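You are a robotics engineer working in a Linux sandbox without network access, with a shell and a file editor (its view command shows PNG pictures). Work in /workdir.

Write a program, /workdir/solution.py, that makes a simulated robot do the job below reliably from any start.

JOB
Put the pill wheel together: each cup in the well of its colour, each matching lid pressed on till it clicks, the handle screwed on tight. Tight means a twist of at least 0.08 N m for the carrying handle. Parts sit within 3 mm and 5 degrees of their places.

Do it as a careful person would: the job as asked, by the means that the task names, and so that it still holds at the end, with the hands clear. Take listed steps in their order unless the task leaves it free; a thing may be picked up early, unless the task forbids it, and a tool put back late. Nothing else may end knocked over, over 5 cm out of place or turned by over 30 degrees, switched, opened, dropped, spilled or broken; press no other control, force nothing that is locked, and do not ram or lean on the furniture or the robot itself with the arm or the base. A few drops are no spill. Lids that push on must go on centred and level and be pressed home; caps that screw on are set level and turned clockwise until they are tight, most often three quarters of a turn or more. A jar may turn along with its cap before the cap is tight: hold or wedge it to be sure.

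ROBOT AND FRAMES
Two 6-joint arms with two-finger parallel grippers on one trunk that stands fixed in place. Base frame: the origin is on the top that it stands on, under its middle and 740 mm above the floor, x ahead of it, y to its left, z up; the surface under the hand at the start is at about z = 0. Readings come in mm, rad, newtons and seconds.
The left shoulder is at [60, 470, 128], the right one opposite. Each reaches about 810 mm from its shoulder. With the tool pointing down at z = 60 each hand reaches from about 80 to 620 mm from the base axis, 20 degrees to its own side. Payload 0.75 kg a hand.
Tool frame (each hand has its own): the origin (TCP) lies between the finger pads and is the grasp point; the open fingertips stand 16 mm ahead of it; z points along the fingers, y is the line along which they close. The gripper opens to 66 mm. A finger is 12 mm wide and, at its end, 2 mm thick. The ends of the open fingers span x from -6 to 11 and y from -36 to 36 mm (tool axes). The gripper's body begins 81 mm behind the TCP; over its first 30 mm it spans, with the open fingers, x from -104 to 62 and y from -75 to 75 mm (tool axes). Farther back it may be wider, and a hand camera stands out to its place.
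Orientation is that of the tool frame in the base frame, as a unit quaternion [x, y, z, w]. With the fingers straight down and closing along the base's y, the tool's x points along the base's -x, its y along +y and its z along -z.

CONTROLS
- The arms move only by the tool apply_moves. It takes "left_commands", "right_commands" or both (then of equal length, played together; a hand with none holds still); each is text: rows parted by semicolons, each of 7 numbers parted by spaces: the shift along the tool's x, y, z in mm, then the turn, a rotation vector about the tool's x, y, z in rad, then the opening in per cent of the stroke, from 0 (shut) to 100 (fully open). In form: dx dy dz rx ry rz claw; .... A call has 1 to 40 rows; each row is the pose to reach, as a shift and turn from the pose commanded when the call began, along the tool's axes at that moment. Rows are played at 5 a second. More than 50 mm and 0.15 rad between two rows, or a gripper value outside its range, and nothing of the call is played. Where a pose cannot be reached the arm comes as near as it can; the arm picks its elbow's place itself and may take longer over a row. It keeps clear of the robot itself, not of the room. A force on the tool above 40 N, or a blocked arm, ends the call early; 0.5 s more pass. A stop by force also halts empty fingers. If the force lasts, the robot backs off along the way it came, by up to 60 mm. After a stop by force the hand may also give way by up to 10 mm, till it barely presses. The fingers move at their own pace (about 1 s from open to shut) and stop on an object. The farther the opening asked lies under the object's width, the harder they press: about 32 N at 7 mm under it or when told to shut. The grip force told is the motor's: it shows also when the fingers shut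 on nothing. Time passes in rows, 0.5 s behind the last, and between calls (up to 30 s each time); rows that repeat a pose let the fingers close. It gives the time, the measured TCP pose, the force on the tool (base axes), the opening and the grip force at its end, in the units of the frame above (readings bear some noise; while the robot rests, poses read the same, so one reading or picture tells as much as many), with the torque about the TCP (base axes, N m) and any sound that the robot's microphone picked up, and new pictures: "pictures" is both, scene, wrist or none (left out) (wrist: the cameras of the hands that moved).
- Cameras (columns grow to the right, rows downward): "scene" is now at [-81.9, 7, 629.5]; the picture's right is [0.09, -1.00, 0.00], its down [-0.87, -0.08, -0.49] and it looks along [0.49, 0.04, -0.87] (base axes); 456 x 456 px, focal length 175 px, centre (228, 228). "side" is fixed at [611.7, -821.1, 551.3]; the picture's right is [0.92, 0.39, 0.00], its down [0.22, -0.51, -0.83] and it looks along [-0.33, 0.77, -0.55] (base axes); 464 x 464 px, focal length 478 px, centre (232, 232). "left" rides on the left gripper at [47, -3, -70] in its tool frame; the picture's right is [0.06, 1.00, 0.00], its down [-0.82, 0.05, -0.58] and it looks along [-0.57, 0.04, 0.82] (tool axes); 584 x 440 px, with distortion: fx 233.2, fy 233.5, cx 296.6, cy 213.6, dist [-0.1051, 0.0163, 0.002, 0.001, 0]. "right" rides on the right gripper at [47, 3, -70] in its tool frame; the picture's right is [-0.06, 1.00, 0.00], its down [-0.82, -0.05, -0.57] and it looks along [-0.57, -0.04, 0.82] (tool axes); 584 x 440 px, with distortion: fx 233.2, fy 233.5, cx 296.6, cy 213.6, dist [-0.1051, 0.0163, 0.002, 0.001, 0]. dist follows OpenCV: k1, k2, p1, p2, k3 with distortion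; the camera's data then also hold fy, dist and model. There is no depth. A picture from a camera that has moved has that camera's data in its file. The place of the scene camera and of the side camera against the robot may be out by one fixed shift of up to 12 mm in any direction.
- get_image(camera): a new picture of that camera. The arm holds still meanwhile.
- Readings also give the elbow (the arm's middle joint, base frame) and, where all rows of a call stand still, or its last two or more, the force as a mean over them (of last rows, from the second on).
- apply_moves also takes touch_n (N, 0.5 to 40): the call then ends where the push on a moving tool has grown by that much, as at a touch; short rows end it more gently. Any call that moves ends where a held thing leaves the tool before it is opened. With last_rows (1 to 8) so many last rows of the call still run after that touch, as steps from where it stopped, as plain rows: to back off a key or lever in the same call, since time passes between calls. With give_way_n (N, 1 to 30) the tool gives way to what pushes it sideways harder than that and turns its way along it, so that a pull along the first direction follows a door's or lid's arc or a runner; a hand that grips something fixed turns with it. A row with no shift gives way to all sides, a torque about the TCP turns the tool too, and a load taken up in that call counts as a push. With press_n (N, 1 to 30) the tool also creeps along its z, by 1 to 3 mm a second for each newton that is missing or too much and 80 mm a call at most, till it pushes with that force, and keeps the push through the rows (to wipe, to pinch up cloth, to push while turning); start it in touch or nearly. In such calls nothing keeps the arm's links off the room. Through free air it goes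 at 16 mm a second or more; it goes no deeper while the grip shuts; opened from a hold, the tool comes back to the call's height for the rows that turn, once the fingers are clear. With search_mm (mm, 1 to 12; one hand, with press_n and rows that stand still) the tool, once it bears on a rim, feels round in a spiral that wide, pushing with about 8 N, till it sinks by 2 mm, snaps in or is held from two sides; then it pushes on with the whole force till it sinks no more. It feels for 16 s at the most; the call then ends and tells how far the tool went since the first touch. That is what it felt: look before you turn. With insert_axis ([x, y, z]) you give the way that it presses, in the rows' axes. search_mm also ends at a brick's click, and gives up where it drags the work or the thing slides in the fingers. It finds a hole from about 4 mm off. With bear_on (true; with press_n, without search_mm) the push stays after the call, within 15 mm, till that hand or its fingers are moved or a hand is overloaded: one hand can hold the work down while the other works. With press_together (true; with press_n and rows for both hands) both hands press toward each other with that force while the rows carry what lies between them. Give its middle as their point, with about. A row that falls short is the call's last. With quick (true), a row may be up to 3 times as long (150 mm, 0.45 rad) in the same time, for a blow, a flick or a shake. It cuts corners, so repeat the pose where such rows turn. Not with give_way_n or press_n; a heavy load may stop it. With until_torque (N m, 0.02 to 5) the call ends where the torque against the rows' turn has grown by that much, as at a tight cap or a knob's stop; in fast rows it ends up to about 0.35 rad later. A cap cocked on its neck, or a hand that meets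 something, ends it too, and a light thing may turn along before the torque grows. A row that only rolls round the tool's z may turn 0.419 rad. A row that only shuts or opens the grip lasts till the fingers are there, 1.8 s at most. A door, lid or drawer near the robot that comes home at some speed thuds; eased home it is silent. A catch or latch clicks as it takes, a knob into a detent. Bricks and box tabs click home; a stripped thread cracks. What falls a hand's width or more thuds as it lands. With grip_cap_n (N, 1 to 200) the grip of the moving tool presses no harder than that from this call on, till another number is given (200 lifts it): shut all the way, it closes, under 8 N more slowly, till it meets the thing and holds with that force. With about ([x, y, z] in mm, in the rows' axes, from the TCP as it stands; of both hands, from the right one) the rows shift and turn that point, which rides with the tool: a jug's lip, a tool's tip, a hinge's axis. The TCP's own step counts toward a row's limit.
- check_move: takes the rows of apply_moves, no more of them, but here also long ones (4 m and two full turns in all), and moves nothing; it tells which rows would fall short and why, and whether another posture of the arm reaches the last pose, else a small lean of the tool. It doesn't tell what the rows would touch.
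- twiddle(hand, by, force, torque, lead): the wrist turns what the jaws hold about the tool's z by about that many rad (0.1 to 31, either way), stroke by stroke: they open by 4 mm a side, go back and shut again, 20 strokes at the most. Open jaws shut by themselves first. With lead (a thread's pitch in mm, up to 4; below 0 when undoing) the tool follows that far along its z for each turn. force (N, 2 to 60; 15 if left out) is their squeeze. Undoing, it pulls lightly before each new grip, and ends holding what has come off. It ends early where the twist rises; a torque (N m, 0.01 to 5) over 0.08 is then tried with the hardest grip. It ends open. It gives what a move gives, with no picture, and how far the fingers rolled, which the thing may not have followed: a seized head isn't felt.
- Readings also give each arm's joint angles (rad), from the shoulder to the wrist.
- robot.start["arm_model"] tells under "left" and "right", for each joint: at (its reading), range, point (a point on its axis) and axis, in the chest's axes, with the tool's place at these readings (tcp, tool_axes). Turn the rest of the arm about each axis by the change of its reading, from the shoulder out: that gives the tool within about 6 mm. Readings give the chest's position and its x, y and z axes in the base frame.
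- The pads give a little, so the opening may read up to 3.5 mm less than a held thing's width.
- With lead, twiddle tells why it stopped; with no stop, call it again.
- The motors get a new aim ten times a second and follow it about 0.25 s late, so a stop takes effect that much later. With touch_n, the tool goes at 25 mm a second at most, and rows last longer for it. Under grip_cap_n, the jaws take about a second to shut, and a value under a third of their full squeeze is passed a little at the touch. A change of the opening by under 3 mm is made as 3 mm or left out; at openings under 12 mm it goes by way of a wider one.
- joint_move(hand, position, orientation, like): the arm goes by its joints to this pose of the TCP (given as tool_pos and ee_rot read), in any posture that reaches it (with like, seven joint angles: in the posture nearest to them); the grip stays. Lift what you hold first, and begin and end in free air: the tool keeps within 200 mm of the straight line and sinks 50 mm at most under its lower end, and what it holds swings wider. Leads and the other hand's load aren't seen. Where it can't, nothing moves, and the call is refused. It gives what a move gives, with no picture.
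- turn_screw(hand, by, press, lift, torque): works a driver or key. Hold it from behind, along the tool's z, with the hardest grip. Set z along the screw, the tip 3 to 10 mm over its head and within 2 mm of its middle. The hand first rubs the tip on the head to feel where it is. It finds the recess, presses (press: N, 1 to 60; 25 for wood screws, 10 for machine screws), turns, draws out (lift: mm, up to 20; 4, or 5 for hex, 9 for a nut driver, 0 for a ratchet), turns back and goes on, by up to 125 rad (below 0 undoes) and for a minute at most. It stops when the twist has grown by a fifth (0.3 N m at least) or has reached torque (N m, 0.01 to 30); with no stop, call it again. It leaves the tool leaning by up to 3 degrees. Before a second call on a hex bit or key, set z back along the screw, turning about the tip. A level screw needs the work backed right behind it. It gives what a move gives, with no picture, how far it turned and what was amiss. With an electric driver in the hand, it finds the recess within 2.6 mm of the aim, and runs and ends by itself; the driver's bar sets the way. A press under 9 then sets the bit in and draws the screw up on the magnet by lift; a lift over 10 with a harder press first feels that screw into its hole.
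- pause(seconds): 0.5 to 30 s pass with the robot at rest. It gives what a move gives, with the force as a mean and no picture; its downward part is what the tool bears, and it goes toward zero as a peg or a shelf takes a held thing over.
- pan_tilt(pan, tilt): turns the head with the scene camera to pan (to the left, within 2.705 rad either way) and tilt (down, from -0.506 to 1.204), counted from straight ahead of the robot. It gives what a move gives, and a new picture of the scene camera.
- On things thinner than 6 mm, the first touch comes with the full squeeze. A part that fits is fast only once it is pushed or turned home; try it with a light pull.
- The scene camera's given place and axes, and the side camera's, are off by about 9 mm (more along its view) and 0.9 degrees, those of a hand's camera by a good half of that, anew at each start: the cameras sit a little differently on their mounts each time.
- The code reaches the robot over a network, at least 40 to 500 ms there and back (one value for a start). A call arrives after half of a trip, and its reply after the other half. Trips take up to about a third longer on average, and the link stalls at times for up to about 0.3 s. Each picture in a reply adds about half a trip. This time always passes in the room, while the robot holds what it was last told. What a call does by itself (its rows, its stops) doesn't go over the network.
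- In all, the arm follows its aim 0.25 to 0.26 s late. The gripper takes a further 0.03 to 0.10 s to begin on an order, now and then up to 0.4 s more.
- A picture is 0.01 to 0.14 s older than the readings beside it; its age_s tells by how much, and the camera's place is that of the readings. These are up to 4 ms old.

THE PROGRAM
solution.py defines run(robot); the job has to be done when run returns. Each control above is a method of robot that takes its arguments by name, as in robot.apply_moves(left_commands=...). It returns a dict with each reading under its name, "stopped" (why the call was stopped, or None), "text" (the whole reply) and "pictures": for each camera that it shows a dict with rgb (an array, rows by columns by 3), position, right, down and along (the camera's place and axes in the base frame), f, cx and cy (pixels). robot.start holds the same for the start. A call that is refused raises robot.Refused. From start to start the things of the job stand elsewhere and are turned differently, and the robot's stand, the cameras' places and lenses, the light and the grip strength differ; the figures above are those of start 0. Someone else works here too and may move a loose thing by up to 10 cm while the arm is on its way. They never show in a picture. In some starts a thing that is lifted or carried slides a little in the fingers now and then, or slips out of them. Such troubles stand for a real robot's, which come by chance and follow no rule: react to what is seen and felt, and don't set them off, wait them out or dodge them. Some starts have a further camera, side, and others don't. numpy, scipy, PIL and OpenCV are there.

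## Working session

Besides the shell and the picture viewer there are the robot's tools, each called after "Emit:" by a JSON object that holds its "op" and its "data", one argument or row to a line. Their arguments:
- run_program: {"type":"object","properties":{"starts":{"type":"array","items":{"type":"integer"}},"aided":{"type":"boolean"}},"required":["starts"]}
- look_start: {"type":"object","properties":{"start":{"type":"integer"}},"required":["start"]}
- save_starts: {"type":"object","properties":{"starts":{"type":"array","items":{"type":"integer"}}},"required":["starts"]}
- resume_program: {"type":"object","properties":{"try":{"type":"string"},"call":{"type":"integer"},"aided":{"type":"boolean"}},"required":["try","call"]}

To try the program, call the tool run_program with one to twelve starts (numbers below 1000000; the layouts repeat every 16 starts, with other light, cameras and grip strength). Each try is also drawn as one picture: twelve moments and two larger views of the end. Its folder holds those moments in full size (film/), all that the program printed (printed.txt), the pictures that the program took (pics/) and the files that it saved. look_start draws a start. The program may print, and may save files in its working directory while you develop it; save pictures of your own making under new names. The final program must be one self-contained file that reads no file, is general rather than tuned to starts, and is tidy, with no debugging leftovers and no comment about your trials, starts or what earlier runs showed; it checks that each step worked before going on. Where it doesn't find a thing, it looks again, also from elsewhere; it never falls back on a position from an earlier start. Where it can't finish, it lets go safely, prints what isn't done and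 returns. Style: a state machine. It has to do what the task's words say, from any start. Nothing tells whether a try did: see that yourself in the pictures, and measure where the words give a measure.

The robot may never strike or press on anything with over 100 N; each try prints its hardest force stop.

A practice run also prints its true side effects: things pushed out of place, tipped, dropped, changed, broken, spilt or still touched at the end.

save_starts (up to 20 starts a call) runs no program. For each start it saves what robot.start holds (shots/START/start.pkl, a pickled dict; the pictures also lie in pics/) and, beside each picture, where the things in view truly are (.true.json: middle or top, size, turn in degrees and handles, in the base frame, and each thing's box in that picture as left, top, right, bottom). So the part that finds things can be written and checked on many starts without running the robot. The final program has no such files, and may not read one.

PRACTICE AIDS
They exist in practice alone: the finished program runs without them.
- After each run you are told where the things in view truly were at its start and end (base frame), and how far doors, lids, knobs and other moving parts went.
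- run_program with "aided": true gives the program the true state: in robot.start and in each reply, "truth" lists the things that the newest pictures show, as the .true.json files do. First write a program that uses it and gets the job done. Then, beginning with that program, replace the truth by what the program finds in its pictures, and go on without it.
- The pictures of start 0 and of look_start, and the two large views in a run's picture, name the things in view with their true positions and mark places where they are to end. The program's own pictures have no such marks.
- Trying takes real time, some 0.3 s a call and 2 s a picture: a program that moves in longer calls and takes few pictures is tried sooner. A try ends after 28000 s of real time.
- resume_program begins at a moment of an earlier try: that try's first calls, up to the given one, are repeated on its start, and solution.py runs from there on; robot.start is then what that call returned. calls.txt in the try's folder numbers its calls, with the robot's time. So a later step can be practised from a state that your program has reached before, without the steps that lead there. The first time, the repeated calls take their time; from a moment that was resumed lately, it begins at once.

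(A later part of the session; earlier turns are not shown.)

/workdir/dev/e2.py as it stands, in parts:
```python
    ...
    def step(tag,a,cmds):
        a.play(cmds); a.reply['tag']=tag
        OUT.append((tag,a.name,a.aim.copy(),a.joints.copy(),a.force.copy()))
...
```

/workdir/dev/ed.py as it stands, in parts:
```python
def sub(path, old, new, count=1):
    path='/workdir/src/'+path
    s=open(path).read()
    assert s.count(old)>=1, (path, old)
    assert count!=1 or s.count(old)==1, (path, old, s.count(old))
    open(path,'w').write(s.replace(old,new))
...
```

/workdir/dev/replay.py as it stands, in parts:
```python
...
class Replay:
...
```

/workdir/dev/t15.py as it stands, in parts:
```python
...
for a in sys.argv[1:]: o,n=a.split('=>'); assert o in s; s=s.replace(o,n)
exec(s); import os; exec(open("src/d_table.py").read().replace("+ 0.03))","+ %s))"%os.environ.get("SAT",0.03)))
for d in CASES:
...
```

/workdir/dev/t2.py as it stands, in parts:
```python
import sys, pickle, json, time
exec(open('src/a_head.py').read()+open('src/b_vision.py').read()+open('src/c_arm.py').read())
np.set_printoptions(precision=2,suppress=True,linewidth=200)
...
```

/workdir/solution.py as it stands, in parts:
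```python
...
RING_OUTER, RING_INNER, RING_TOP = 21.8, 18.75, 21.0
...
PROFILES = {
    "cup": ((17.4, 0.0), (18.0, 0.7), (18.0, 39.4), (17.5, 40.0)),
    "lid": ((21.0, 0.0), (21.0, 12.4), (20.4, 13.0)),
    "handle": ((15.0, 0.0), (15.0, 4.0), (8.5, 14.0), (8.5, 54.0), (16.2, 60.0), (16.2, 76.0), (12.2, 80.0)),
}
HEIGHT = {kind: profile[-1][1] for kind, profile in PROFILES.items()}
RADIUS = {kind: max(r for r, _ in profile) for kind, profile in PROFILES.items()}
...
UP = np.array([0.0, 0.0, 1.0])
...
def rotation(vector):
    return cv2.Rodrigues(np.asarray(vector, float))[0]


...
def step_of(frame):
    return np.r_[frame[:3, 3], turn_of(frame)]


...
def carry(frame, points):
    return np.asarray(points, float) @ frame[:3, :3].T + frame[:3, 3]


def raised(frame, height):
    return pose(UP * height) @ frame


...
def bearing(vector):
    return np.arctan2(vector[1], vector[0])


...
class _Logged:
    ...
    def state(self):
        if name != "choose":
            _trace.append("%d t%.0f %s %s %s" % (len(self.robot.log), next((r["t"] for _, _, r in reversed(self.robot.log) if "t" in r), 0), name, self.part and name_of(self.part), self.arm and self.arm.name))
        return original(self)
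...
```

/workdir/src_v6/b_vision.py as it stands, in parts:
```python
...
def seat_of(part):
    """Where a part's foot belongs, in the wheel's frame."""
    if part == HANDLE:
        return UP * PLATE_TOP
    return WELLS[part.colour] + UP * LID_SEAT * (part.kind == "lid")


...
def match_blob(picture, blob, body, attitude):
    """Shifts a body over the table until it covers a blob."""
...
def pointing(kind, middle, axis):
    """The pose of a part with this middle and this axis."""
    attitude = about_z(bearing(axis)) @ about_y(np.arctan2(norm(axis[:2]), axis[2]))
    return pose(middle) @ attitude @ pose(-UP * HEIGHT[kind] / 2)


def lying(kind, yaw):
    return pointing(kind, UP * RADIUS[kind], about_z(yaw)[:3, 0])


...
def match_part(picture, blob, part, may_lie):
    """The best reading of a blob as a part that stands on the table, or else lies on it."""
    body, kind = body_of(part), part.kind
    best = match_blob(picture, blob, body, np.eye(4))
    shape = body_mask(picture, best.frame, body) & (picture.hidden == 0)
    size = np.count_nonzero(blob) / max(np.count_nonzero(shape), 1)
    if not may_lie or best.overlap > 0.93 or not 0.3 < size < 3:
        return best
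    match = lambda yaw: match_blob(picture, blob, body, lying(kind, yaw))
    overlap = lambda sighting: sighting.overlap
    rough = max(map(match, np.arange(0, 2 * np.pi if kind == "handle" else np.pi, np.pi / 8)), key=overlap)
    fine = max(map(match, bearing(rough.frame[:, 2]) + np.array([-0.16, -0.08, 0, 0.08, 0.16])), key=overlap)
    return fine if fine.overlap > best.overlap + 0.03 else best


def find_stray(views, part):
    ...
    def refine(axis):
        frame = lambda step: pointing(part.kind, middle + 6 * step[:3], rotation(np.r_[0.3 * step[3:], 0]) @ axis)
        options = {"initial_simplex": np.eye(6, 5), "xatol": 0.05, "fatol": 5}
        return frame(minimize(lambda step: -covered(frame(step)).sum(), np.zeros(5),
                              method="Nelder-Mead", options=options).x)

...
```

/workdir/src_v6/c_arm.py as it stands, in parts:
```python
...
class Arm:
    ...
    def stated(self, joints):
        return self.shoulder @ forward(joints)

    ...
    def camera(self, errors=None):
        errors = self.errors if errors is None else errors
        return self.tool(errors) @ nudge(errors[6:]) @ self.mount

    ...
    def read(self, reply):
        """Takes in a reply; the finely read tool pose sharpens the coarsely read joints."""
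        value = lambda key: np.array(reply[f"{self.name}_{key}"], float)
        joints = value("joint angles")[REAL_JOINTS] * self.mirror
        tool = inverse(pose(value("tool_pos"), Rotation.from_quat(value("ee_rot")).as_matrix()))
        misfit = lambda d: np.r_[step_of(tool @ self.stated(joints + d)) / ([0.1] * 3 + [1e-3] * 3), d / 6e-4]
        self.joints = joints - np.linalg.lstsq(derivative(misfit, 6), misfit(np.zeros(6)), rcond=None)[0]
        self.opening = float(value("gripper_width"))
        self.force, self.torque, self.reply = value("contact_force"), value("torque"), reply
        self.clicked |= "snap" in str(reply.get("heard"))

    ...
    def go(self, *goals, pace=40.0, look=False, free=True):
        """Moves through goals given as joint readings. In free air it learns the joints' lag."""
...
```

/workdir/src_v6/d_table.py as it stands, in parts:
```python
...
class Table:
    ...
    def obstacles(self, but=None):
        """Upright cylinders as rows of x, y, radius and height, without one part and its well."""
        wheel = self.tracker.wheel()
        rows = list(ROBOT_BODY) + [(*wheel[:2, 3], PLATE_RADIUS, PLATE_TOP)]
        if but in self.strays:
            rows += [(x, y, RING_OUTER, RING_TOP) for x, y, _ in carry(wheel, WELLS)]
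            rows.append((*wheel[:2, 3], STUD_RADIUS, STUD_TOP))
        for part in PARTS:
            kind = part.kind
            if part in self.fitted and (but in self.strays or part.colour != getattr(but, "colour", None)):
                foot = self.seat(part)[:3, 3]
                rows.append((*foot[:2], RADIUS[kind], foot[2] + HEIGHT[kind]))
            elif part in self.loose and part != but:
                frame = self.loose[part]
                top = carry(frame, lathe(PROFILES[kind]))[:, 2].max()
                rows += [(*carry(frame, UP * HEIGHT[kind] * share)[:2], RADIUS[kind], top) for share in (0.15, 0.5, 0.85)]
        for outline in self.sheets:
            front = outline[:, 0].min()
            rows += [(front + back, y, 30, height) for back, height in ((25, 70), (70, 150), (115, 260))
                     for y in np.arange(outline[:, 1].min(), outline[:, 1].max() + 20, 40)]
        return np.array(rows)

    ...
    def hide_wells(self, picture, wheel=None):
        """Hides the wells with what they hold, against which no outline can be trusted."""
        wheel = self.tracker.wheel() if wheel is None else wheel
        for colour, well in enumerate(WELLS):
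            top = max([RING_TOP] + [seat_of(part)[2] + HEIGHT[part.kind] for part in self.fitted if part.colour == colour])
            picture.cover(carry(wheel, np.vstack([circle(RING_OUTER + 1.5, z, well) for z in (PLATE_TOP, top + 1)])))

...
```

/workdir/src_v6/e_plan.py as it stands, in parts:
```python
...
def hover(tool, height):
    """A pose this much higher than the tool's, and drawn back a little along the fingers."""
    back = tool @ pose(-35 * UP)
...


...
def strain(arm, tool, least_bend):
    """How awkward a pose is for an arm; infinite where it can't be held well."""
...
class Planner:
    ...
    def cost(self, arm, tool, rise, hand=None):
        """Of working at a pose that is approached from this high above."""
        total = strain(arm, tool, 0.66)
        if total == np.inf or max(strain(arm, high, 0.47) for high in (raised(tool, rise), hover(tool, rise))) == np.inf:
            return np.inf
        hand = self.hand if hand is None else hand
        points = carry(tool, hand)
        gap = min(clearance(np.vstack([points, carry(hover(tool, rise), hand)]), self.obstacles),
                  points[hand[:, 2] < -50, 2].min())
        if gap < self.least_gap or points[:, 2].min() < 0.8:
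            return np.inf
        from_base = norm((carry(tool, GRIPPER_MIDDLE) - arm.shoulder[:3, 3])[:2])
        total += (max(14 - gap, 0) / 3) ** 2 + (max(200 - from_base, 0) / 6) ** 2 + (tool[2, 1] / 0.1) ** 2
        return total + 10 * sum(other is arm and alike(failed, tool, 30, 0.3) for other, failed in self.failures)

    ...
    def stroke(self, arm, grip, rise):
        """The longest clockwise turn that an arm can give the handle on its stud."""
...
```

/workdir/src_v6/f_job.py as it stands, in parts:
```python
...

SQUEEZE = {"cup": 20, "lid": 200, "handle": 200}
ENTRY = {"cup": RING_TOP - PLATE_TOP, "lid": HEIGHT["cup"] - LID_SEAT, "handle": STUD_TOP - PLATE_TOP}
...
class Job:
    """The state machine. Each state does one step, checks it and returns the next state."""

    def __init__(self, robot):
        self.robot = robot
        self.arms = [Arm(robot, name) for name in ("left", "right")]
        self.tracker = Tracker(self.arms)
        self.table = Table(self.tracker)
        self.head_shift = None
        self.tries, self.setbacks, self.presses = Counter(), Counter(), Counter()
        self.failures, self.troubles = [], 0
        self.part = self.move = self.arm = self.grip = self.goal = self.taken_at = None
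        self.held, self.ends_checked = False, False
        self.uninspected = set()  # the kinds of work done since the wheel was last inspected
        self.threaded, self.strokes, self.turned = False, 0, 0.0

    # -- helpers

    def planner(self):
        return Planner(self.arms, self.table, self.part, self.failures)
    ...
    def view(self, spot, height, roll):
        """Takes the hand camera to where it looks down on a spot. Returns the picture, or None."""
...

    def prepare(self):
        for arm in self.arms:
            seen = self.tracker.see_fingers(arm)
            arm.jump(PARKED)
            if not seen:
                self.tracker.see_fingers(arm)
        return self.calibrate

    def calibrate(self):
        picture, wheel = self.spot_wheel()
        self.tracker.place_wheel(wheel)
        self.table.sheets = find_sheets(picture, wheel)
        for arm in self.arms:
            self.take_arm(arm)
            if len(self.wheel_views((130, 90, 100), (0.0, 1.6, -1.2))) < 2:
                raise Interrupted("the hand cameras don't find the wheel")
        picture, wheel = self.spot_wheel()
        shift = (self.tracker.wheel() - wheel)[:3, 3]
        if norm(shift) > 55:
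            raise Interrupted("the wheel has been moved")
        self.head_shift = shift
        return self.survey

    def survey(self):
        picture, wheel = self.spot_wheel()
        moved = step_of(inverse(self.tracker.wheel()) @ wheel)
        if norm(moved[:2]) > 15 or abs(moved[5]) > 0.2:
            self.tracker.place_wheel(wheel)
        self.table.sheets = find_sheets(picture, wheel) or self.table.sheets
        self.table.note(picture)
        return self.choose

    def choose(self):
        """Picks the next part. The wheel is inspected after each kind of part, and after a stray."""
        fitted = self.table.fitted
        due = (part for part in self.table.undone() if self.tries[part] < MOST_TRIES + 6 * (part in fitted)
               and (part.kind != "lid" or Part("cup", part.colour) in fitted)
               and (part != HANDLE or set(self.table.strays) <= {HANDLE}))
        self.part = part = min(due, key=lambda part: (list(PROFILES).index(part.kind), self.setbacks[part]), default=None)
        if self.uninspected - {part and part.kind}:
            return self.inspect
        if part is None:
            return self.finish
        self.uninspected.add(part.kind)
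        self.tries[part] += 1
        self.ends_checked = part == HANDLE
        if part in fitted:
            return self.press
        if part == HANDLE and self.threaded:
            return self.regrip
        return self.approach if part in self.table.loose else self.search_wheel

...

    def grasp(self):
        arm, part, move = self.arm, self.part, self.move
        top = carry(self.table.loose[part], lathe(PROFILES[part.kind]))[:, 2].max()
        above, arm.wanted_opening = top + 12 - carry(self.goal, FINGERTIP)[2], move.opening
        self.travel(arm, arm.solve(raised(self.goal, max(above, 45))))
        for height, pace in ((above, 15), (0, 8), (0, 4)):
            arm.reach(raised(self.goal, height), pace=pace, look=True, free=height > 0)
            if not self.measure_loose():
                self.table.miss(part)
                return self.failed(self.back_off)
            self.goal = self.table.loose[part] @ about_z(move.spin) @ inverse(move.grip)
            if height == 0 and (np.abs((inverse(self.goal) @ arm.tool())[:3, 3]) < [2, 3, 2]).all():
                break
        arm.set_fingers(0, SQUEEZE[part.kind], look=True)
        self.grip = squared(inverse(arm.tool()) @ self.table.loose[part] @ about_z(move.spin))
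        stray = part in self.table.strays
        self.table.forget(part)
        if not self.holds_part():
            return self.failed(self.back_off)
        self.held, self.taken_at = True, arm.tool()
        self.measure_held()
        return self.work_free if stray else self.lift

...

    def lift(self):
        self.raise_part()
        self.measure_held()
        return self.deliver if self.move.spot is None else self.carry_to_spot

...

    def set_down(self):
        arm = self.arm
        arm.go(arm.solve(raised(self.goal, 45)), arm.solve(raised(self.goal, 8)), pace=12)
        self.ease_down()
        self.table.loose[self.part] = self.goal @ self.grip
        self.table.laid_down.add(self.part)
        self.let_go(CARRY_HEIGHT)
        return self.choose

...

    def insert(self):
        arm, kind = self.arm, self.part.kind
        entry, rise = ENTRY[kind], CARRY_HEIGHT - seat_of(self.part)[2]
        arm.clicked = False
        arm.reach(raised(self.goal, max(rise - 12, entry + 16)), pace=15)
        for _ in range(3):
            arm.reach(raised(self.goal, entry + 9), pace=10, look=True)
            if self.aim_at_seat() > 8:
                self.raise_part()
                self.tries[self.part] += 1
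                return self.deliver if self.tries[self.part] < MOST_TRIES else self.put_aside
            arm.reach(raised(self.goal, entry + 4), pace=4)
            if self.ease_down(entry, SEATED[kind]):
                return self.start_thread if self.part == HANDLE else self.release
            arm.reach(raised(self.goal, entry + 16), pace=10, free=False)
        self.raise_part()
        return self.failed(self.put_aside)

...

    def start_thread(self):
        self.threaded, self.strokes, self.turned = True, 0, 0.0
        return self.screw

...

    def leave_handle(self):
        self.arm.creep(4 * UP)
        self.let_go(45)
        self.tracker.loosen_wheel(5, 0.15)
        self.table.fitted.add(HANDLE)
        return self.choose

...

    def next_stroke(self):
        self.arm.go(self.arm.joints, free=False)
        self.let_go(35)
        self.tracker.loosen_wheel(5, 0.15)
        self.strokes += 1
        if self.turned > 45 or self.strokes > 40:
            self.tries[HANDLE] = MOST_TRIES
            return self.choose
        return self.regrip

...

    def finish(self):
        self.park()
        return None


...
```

```bash
cd /workdir && cat dev/replay.py | head -80; cat dev/build.sh; sed -n 225,262p src/b_vision.py; ls runs | tail -14
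```

```text
import pickle, cv2, numpy as np
class End(BaseException): pass
class Refused(Exception): pass
def load(run):
    import glob
    L=[e for f in sorted(glob.glob(f'/workdir/runs/{run}/log*.pkl')) for e in pickle.load(open(f,'rb'))]
    return L
def full(r):
    r=dict(r)
    if r.get('pictures'):
        r['pictures']={k:({**v,'rgb':cv2.imdecode(v['rgb'],1)} if v['rgb'].ndim<3 else v) for k,v in r['pictures'].items()}
    return r
class Replay:
    Refused=Refused
    def __init__(s,run,stop=None):
        s.L=load(run); s.start=s.L[0][2]; s.i=0; s.stop=stop
    def __getattr__(s,name):
        def call(**kw):
            s.i+=1
            if s.i>=len(s.L) or (s.stop and s.i>s.stop): raise End('end')
            n,k,r=s.L[s.i]
            if n!=name: raise End(f'diverged at {s.i}: {name} vs {n}')
            if 'refused' in r: raise Refused(r['refused'])
            return full(r)
        return call
#!/bin/bash
# usage: build.sh [driver...]   (dev build with logger)
cd /workdir; cat src/[a-z]_*.py "$@" dev/logger.py > solution.py; python3 -m py_compile solution.py && wc -l solution.py
        weight = 1 / (1 + (error / scale) ** 2) / max(scale, 1.0) ** 2
        covariance = np.linalg.inv(known + slope.T @ (slope * weight[:, None]))
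        step = step - covariance @ (slope.T @ (weight * error) + known @ step)
    return step, covariance, miss(step)


def fit_outline(picture, guess, prior, bodies, reaches, ground=None):
    """The pose of known bodies near a guess; the search narrows through the reaches (pixels)."""
    step, covariance, matched, expected = np.zeros(6), prior, 0, 1
    for reach in reaches:
        found, expected = [], 0
        for colour, points, pixels, normals in visible_outlines(picture, guess @ nudge(step), bodies, ground):
            offsets, ok = find_edges(picture, colour, pixels, normals, reach)
            found.append(np.c_[points, pixels + normals * offsets[:, None], normals][ok])
            expected += len(points)
        found = np.vstack(found + [np.zeros((0, 7))])
        if len(found) < 6:
            return Fit(guess, prior, 0.0, 0)
        step, covariance, misses = adjust(
            lambda trial: picture.project(carry(guess @ nudge(trial), found[:, :3])),
            step, prior, found[:, 3:5], found[:, 5:], reach)
        matched = int(np.sum(np.abs(misses) < 1.0))
    return Fit(guess @ nudge(step), covariance, matched / expected, matched)


def fit_fingers(picture, tool, opening):
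    """The pose of the fingers in a hand picture, as a step from the assumed tool pose."""
    spans = ((2, 1, 0.04, 0.7, 20), (3, 2, 0.2, 0.8, 8), (5, 4, 0.3, 0.95, 20))
    corners = FINGER_OUTLINE + [0, opening / 2, 0]
    points, ahead = (np.vstack([(corners[a] + np.linspace(start + lead, end + lead, count)[:, None]
                                 * (corners[b] - corners[a])) * [1, side, 1]
                                for side in (-1, 1) for a, b, start, end, count in spans])
                     for lead in (0.0, 0.01))
    sides = np.repeat([1, -1], len(points) // 2)[:, None]
    prior = np.diag(np.square([7, 7, 7, 0.012, 0.012, 0.012]))
    step, covariance, support = np.zeros(6), prior, 0.0
    for reach in (40, 30, 16, 8, 4, 3):
        frame = tool @ nudge(step)
040_start82
040_start83
041_start84
041_start85
041_start86
041_start87
041_start88
041_start89
041_start90
041_start91
042_start92
042_start93
042_start94
042_start97
```

```bash
cd /workdir && cat > /tmp/e.py <<'E'
import sys; sys.path.insert(0,'dev')
from ed import *
sub('d_table.py','''                rows += [(*carry(frame, UP * HEIGHT[kind] * share)[:2], RADIUS[kind], top) for share in (0.15, 0.5, 0.85)]
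''','''                rows += [(*carry(frame, UP * HEIGHT[kind] * share)[:2], RADIUS[kind], top)
                         for share in (0.15, 0.5, 0.85)]
''')
sub('d_table.py','''            top = max([RING_TOP] + [seat_of(part)[2] + HEIGHT[part.kind] for part in self.fitted if part.colour == colour])
''','''            tops = [seat_of(part)[2] + HEIGHT[part.kind] for part in self.fitted if part.colour == colour]
            top = max([RING_TOP, *tops])
''')
sub('e_plan.py','''        if total == np.inf or max(strain(arm, high, 0.47) for high in (raised(tool, rise), hover(tool, rise))) == np.inf:
''','''        if total == np.inf or np.inf in [strain(arm, high, 0.47) for high in (raised(tool, rise), hover(tool, rise))]:
''')
sub('f_job.py','''        self.part = part = min(due, key=lambda part: (list(PROFILES).index(part.kind), self.setbacks[part]), default=None)
''','''        self.part = part = min(due, key=lambda part: (ORDER.index(part.kind), self.setbacks[part]), default=None)
''')
sub('f_job.py','''SQUEEZE = {''','''ORDER = ("cup", "lid", "handle")
SQUEEZE = {''')
sub('b_vision.py','''    """The best reading of a blob as a part that stands on the table, or else lies on it."""
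''','''    """The best reading of a blob as a part that stands on the table, or else lies on it."""
    def best_lying(yaws):
        sightings = (match_blob(picture, blob, body, lying(kind, yaw)) for yaw in yaws)
        return max(sightings, key=lambda sighting: sighting.overlap)

''')
sub('b_vision.py','''    match = lambda yaw: match_blob(picture, blob, body, lying(kind, yaw))
    overlap = lambda sighting: sighting.overlap
    rough = max(map(match, np.arange(0, 2 * np.pi if kind == "handle" else np.pi, np.pi / 8)), key=overlap)
    fine = max(map(match, bearing(rough.frame[:, 2]) + np.array([-0.16, -0.08, 0, 0.08, 0.16])), key=overlap)
''','''    rough = best_lying(np.arange(0, 2 * np.pi if kind == "handle" else np.pi, np.pi / 8))
    fine = best_lying(bearing(rough.frame[:, 2]) + np.array([-0.16, -0.08, 0, 0.08, 0.16]))
''')
sub('b_vision.py','''        frame = lambda step: pointing(part.kind, middle + 6 * step[:3], rotation(np.r_[0.3 * step[3:], 0]) @ axis)
''','''        def frame(step):
            return pointing(part.kind, middle + 6 * step[:3], rotation(np.r_[0.3 * step[3:], 0]) @ axis)

''')
sub('c_arm.py','''        value = lambda key: np.array(reply[f"{self.name}_{key}"], float)
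''','''        def value(key):
            return np.array(reply[f"{self.name}_{key}"], float)

        def misfit(change):
            return np.r_[step_of(tool @ self.stated(joints + change)) / ([0.1] * 3 + [1e-3] * 3), change / 6e-4]

''')
sub('c_arm.py','''        misfit = lambda d: np.r_[step_of(tool @ self.stated(joints + d)) / ([0.1] * 3 + [1e-3] * 3), d / 6e-4]
''','')
sub('f_job.py','''    """The state machine. Each state does one step, checks it and returns the next state."""
''','''    """The state machine. Each state does one step, checks it and returns the next state.

    start:       prepare > calibrate > survey > choose
    each part:   approach > check_ends > grasp > lift > deliver > insert > release > choose
    a lid:       ... > release > choose > press, until it has clicked
    the handle:  ... > insert > start_thread > screw (> next_stroke > regrip) > tighten > leave_handle
    detour:      ... > lift > carry_to_spot > set_down, for the other hand or to stand a part up
    a lost part: search_wheel > search_table
    end:         inspect > choose > finish
    """
''')
sub('f_job.py','''    def prepare(self):
''','''    def prepare(self):
        """Finds each hand's fingers in its camera, and takes the arms out of the head's view."""
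''')
sub('f_job.py','''    def calibrate(self):
''','''    def calibrate(self):
        """Looks at the wheel with all cameras, so that they agree on where it is."""
''')
sub('f_job.py','''    def survey(self):
''','''    def survey(self):
        """Maps the table with the head camera."""
''')
sub('f_job.py','''    def grasp(self):
''','''    def grasp(self):
        """Goes down to the part, looking again on the way, and shuts the fingers on it."""
''')
sub('f_job.py','''    def lift(self):
''','''    def lift(self):
        """Lifts the part, and looks whether it has come along."""
''')
sub('f_job.py','''    def set_down(self):
''','''    def set_down(self):
        """Lowers the part until the table bears it, and lets go."""
''')
sub('f_job.py','''    def insert(self):
''','''    def insert(self):
        """Aims once more from just above the part's place, and lowers it in by feel."""
''')
sub('f_job.py','''    def start_thread(self):
''','''    def start_thread(self):
        """The handle sits level on its stud, and its turns count from here."""
''')
sub('f_job.py','''    def leave_handle(self):
''','''    def leave_handle(self):
        """Takes the push off the tight handle, and lets go."""
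''')
sub('f_job.py','''    def next_stroke(self):
''','''    def next_stroke(self):
        """Lets go of the handle at the end of a stroke."""
''')
sub('f_job.py','''    def finish(self):
''','''    def finish(self):
        """Takes the hands clear."""
''')
E
python3 /tmp/e.py && awk 'length > 120 {print FILENAME":"FNR": "length}' src/*.py; cat src/[a-z]_*.py > solution.py; python3 -m py_compile solution.py; wc -l solution.py
cat > /tmp/rp.py <<'E'
import sys; sys.path.insert(0,'/workdir/dev'); sys.path.insert(0,'/workdir')
import replay, solution, time
for run in sys.argv[1:]:
    r=replay.Replay(run); t=time.time()
    try:
        solution.run(r); print(run,'returned at',r.i,len(r.L), time.time()-t)
    except replay.End as e: print(run,e,r.i,len(r.L))
E
timeout 500 python3 /tmp/rp.py 041_start84 041_start85
```

```text
2146 solution.py
The pill wheel is put together.
041_start84 returned at 495 496 29.283688068389893
The pill wheel is put together.
041_start85 returned at 467 468 26.81519389152527
```

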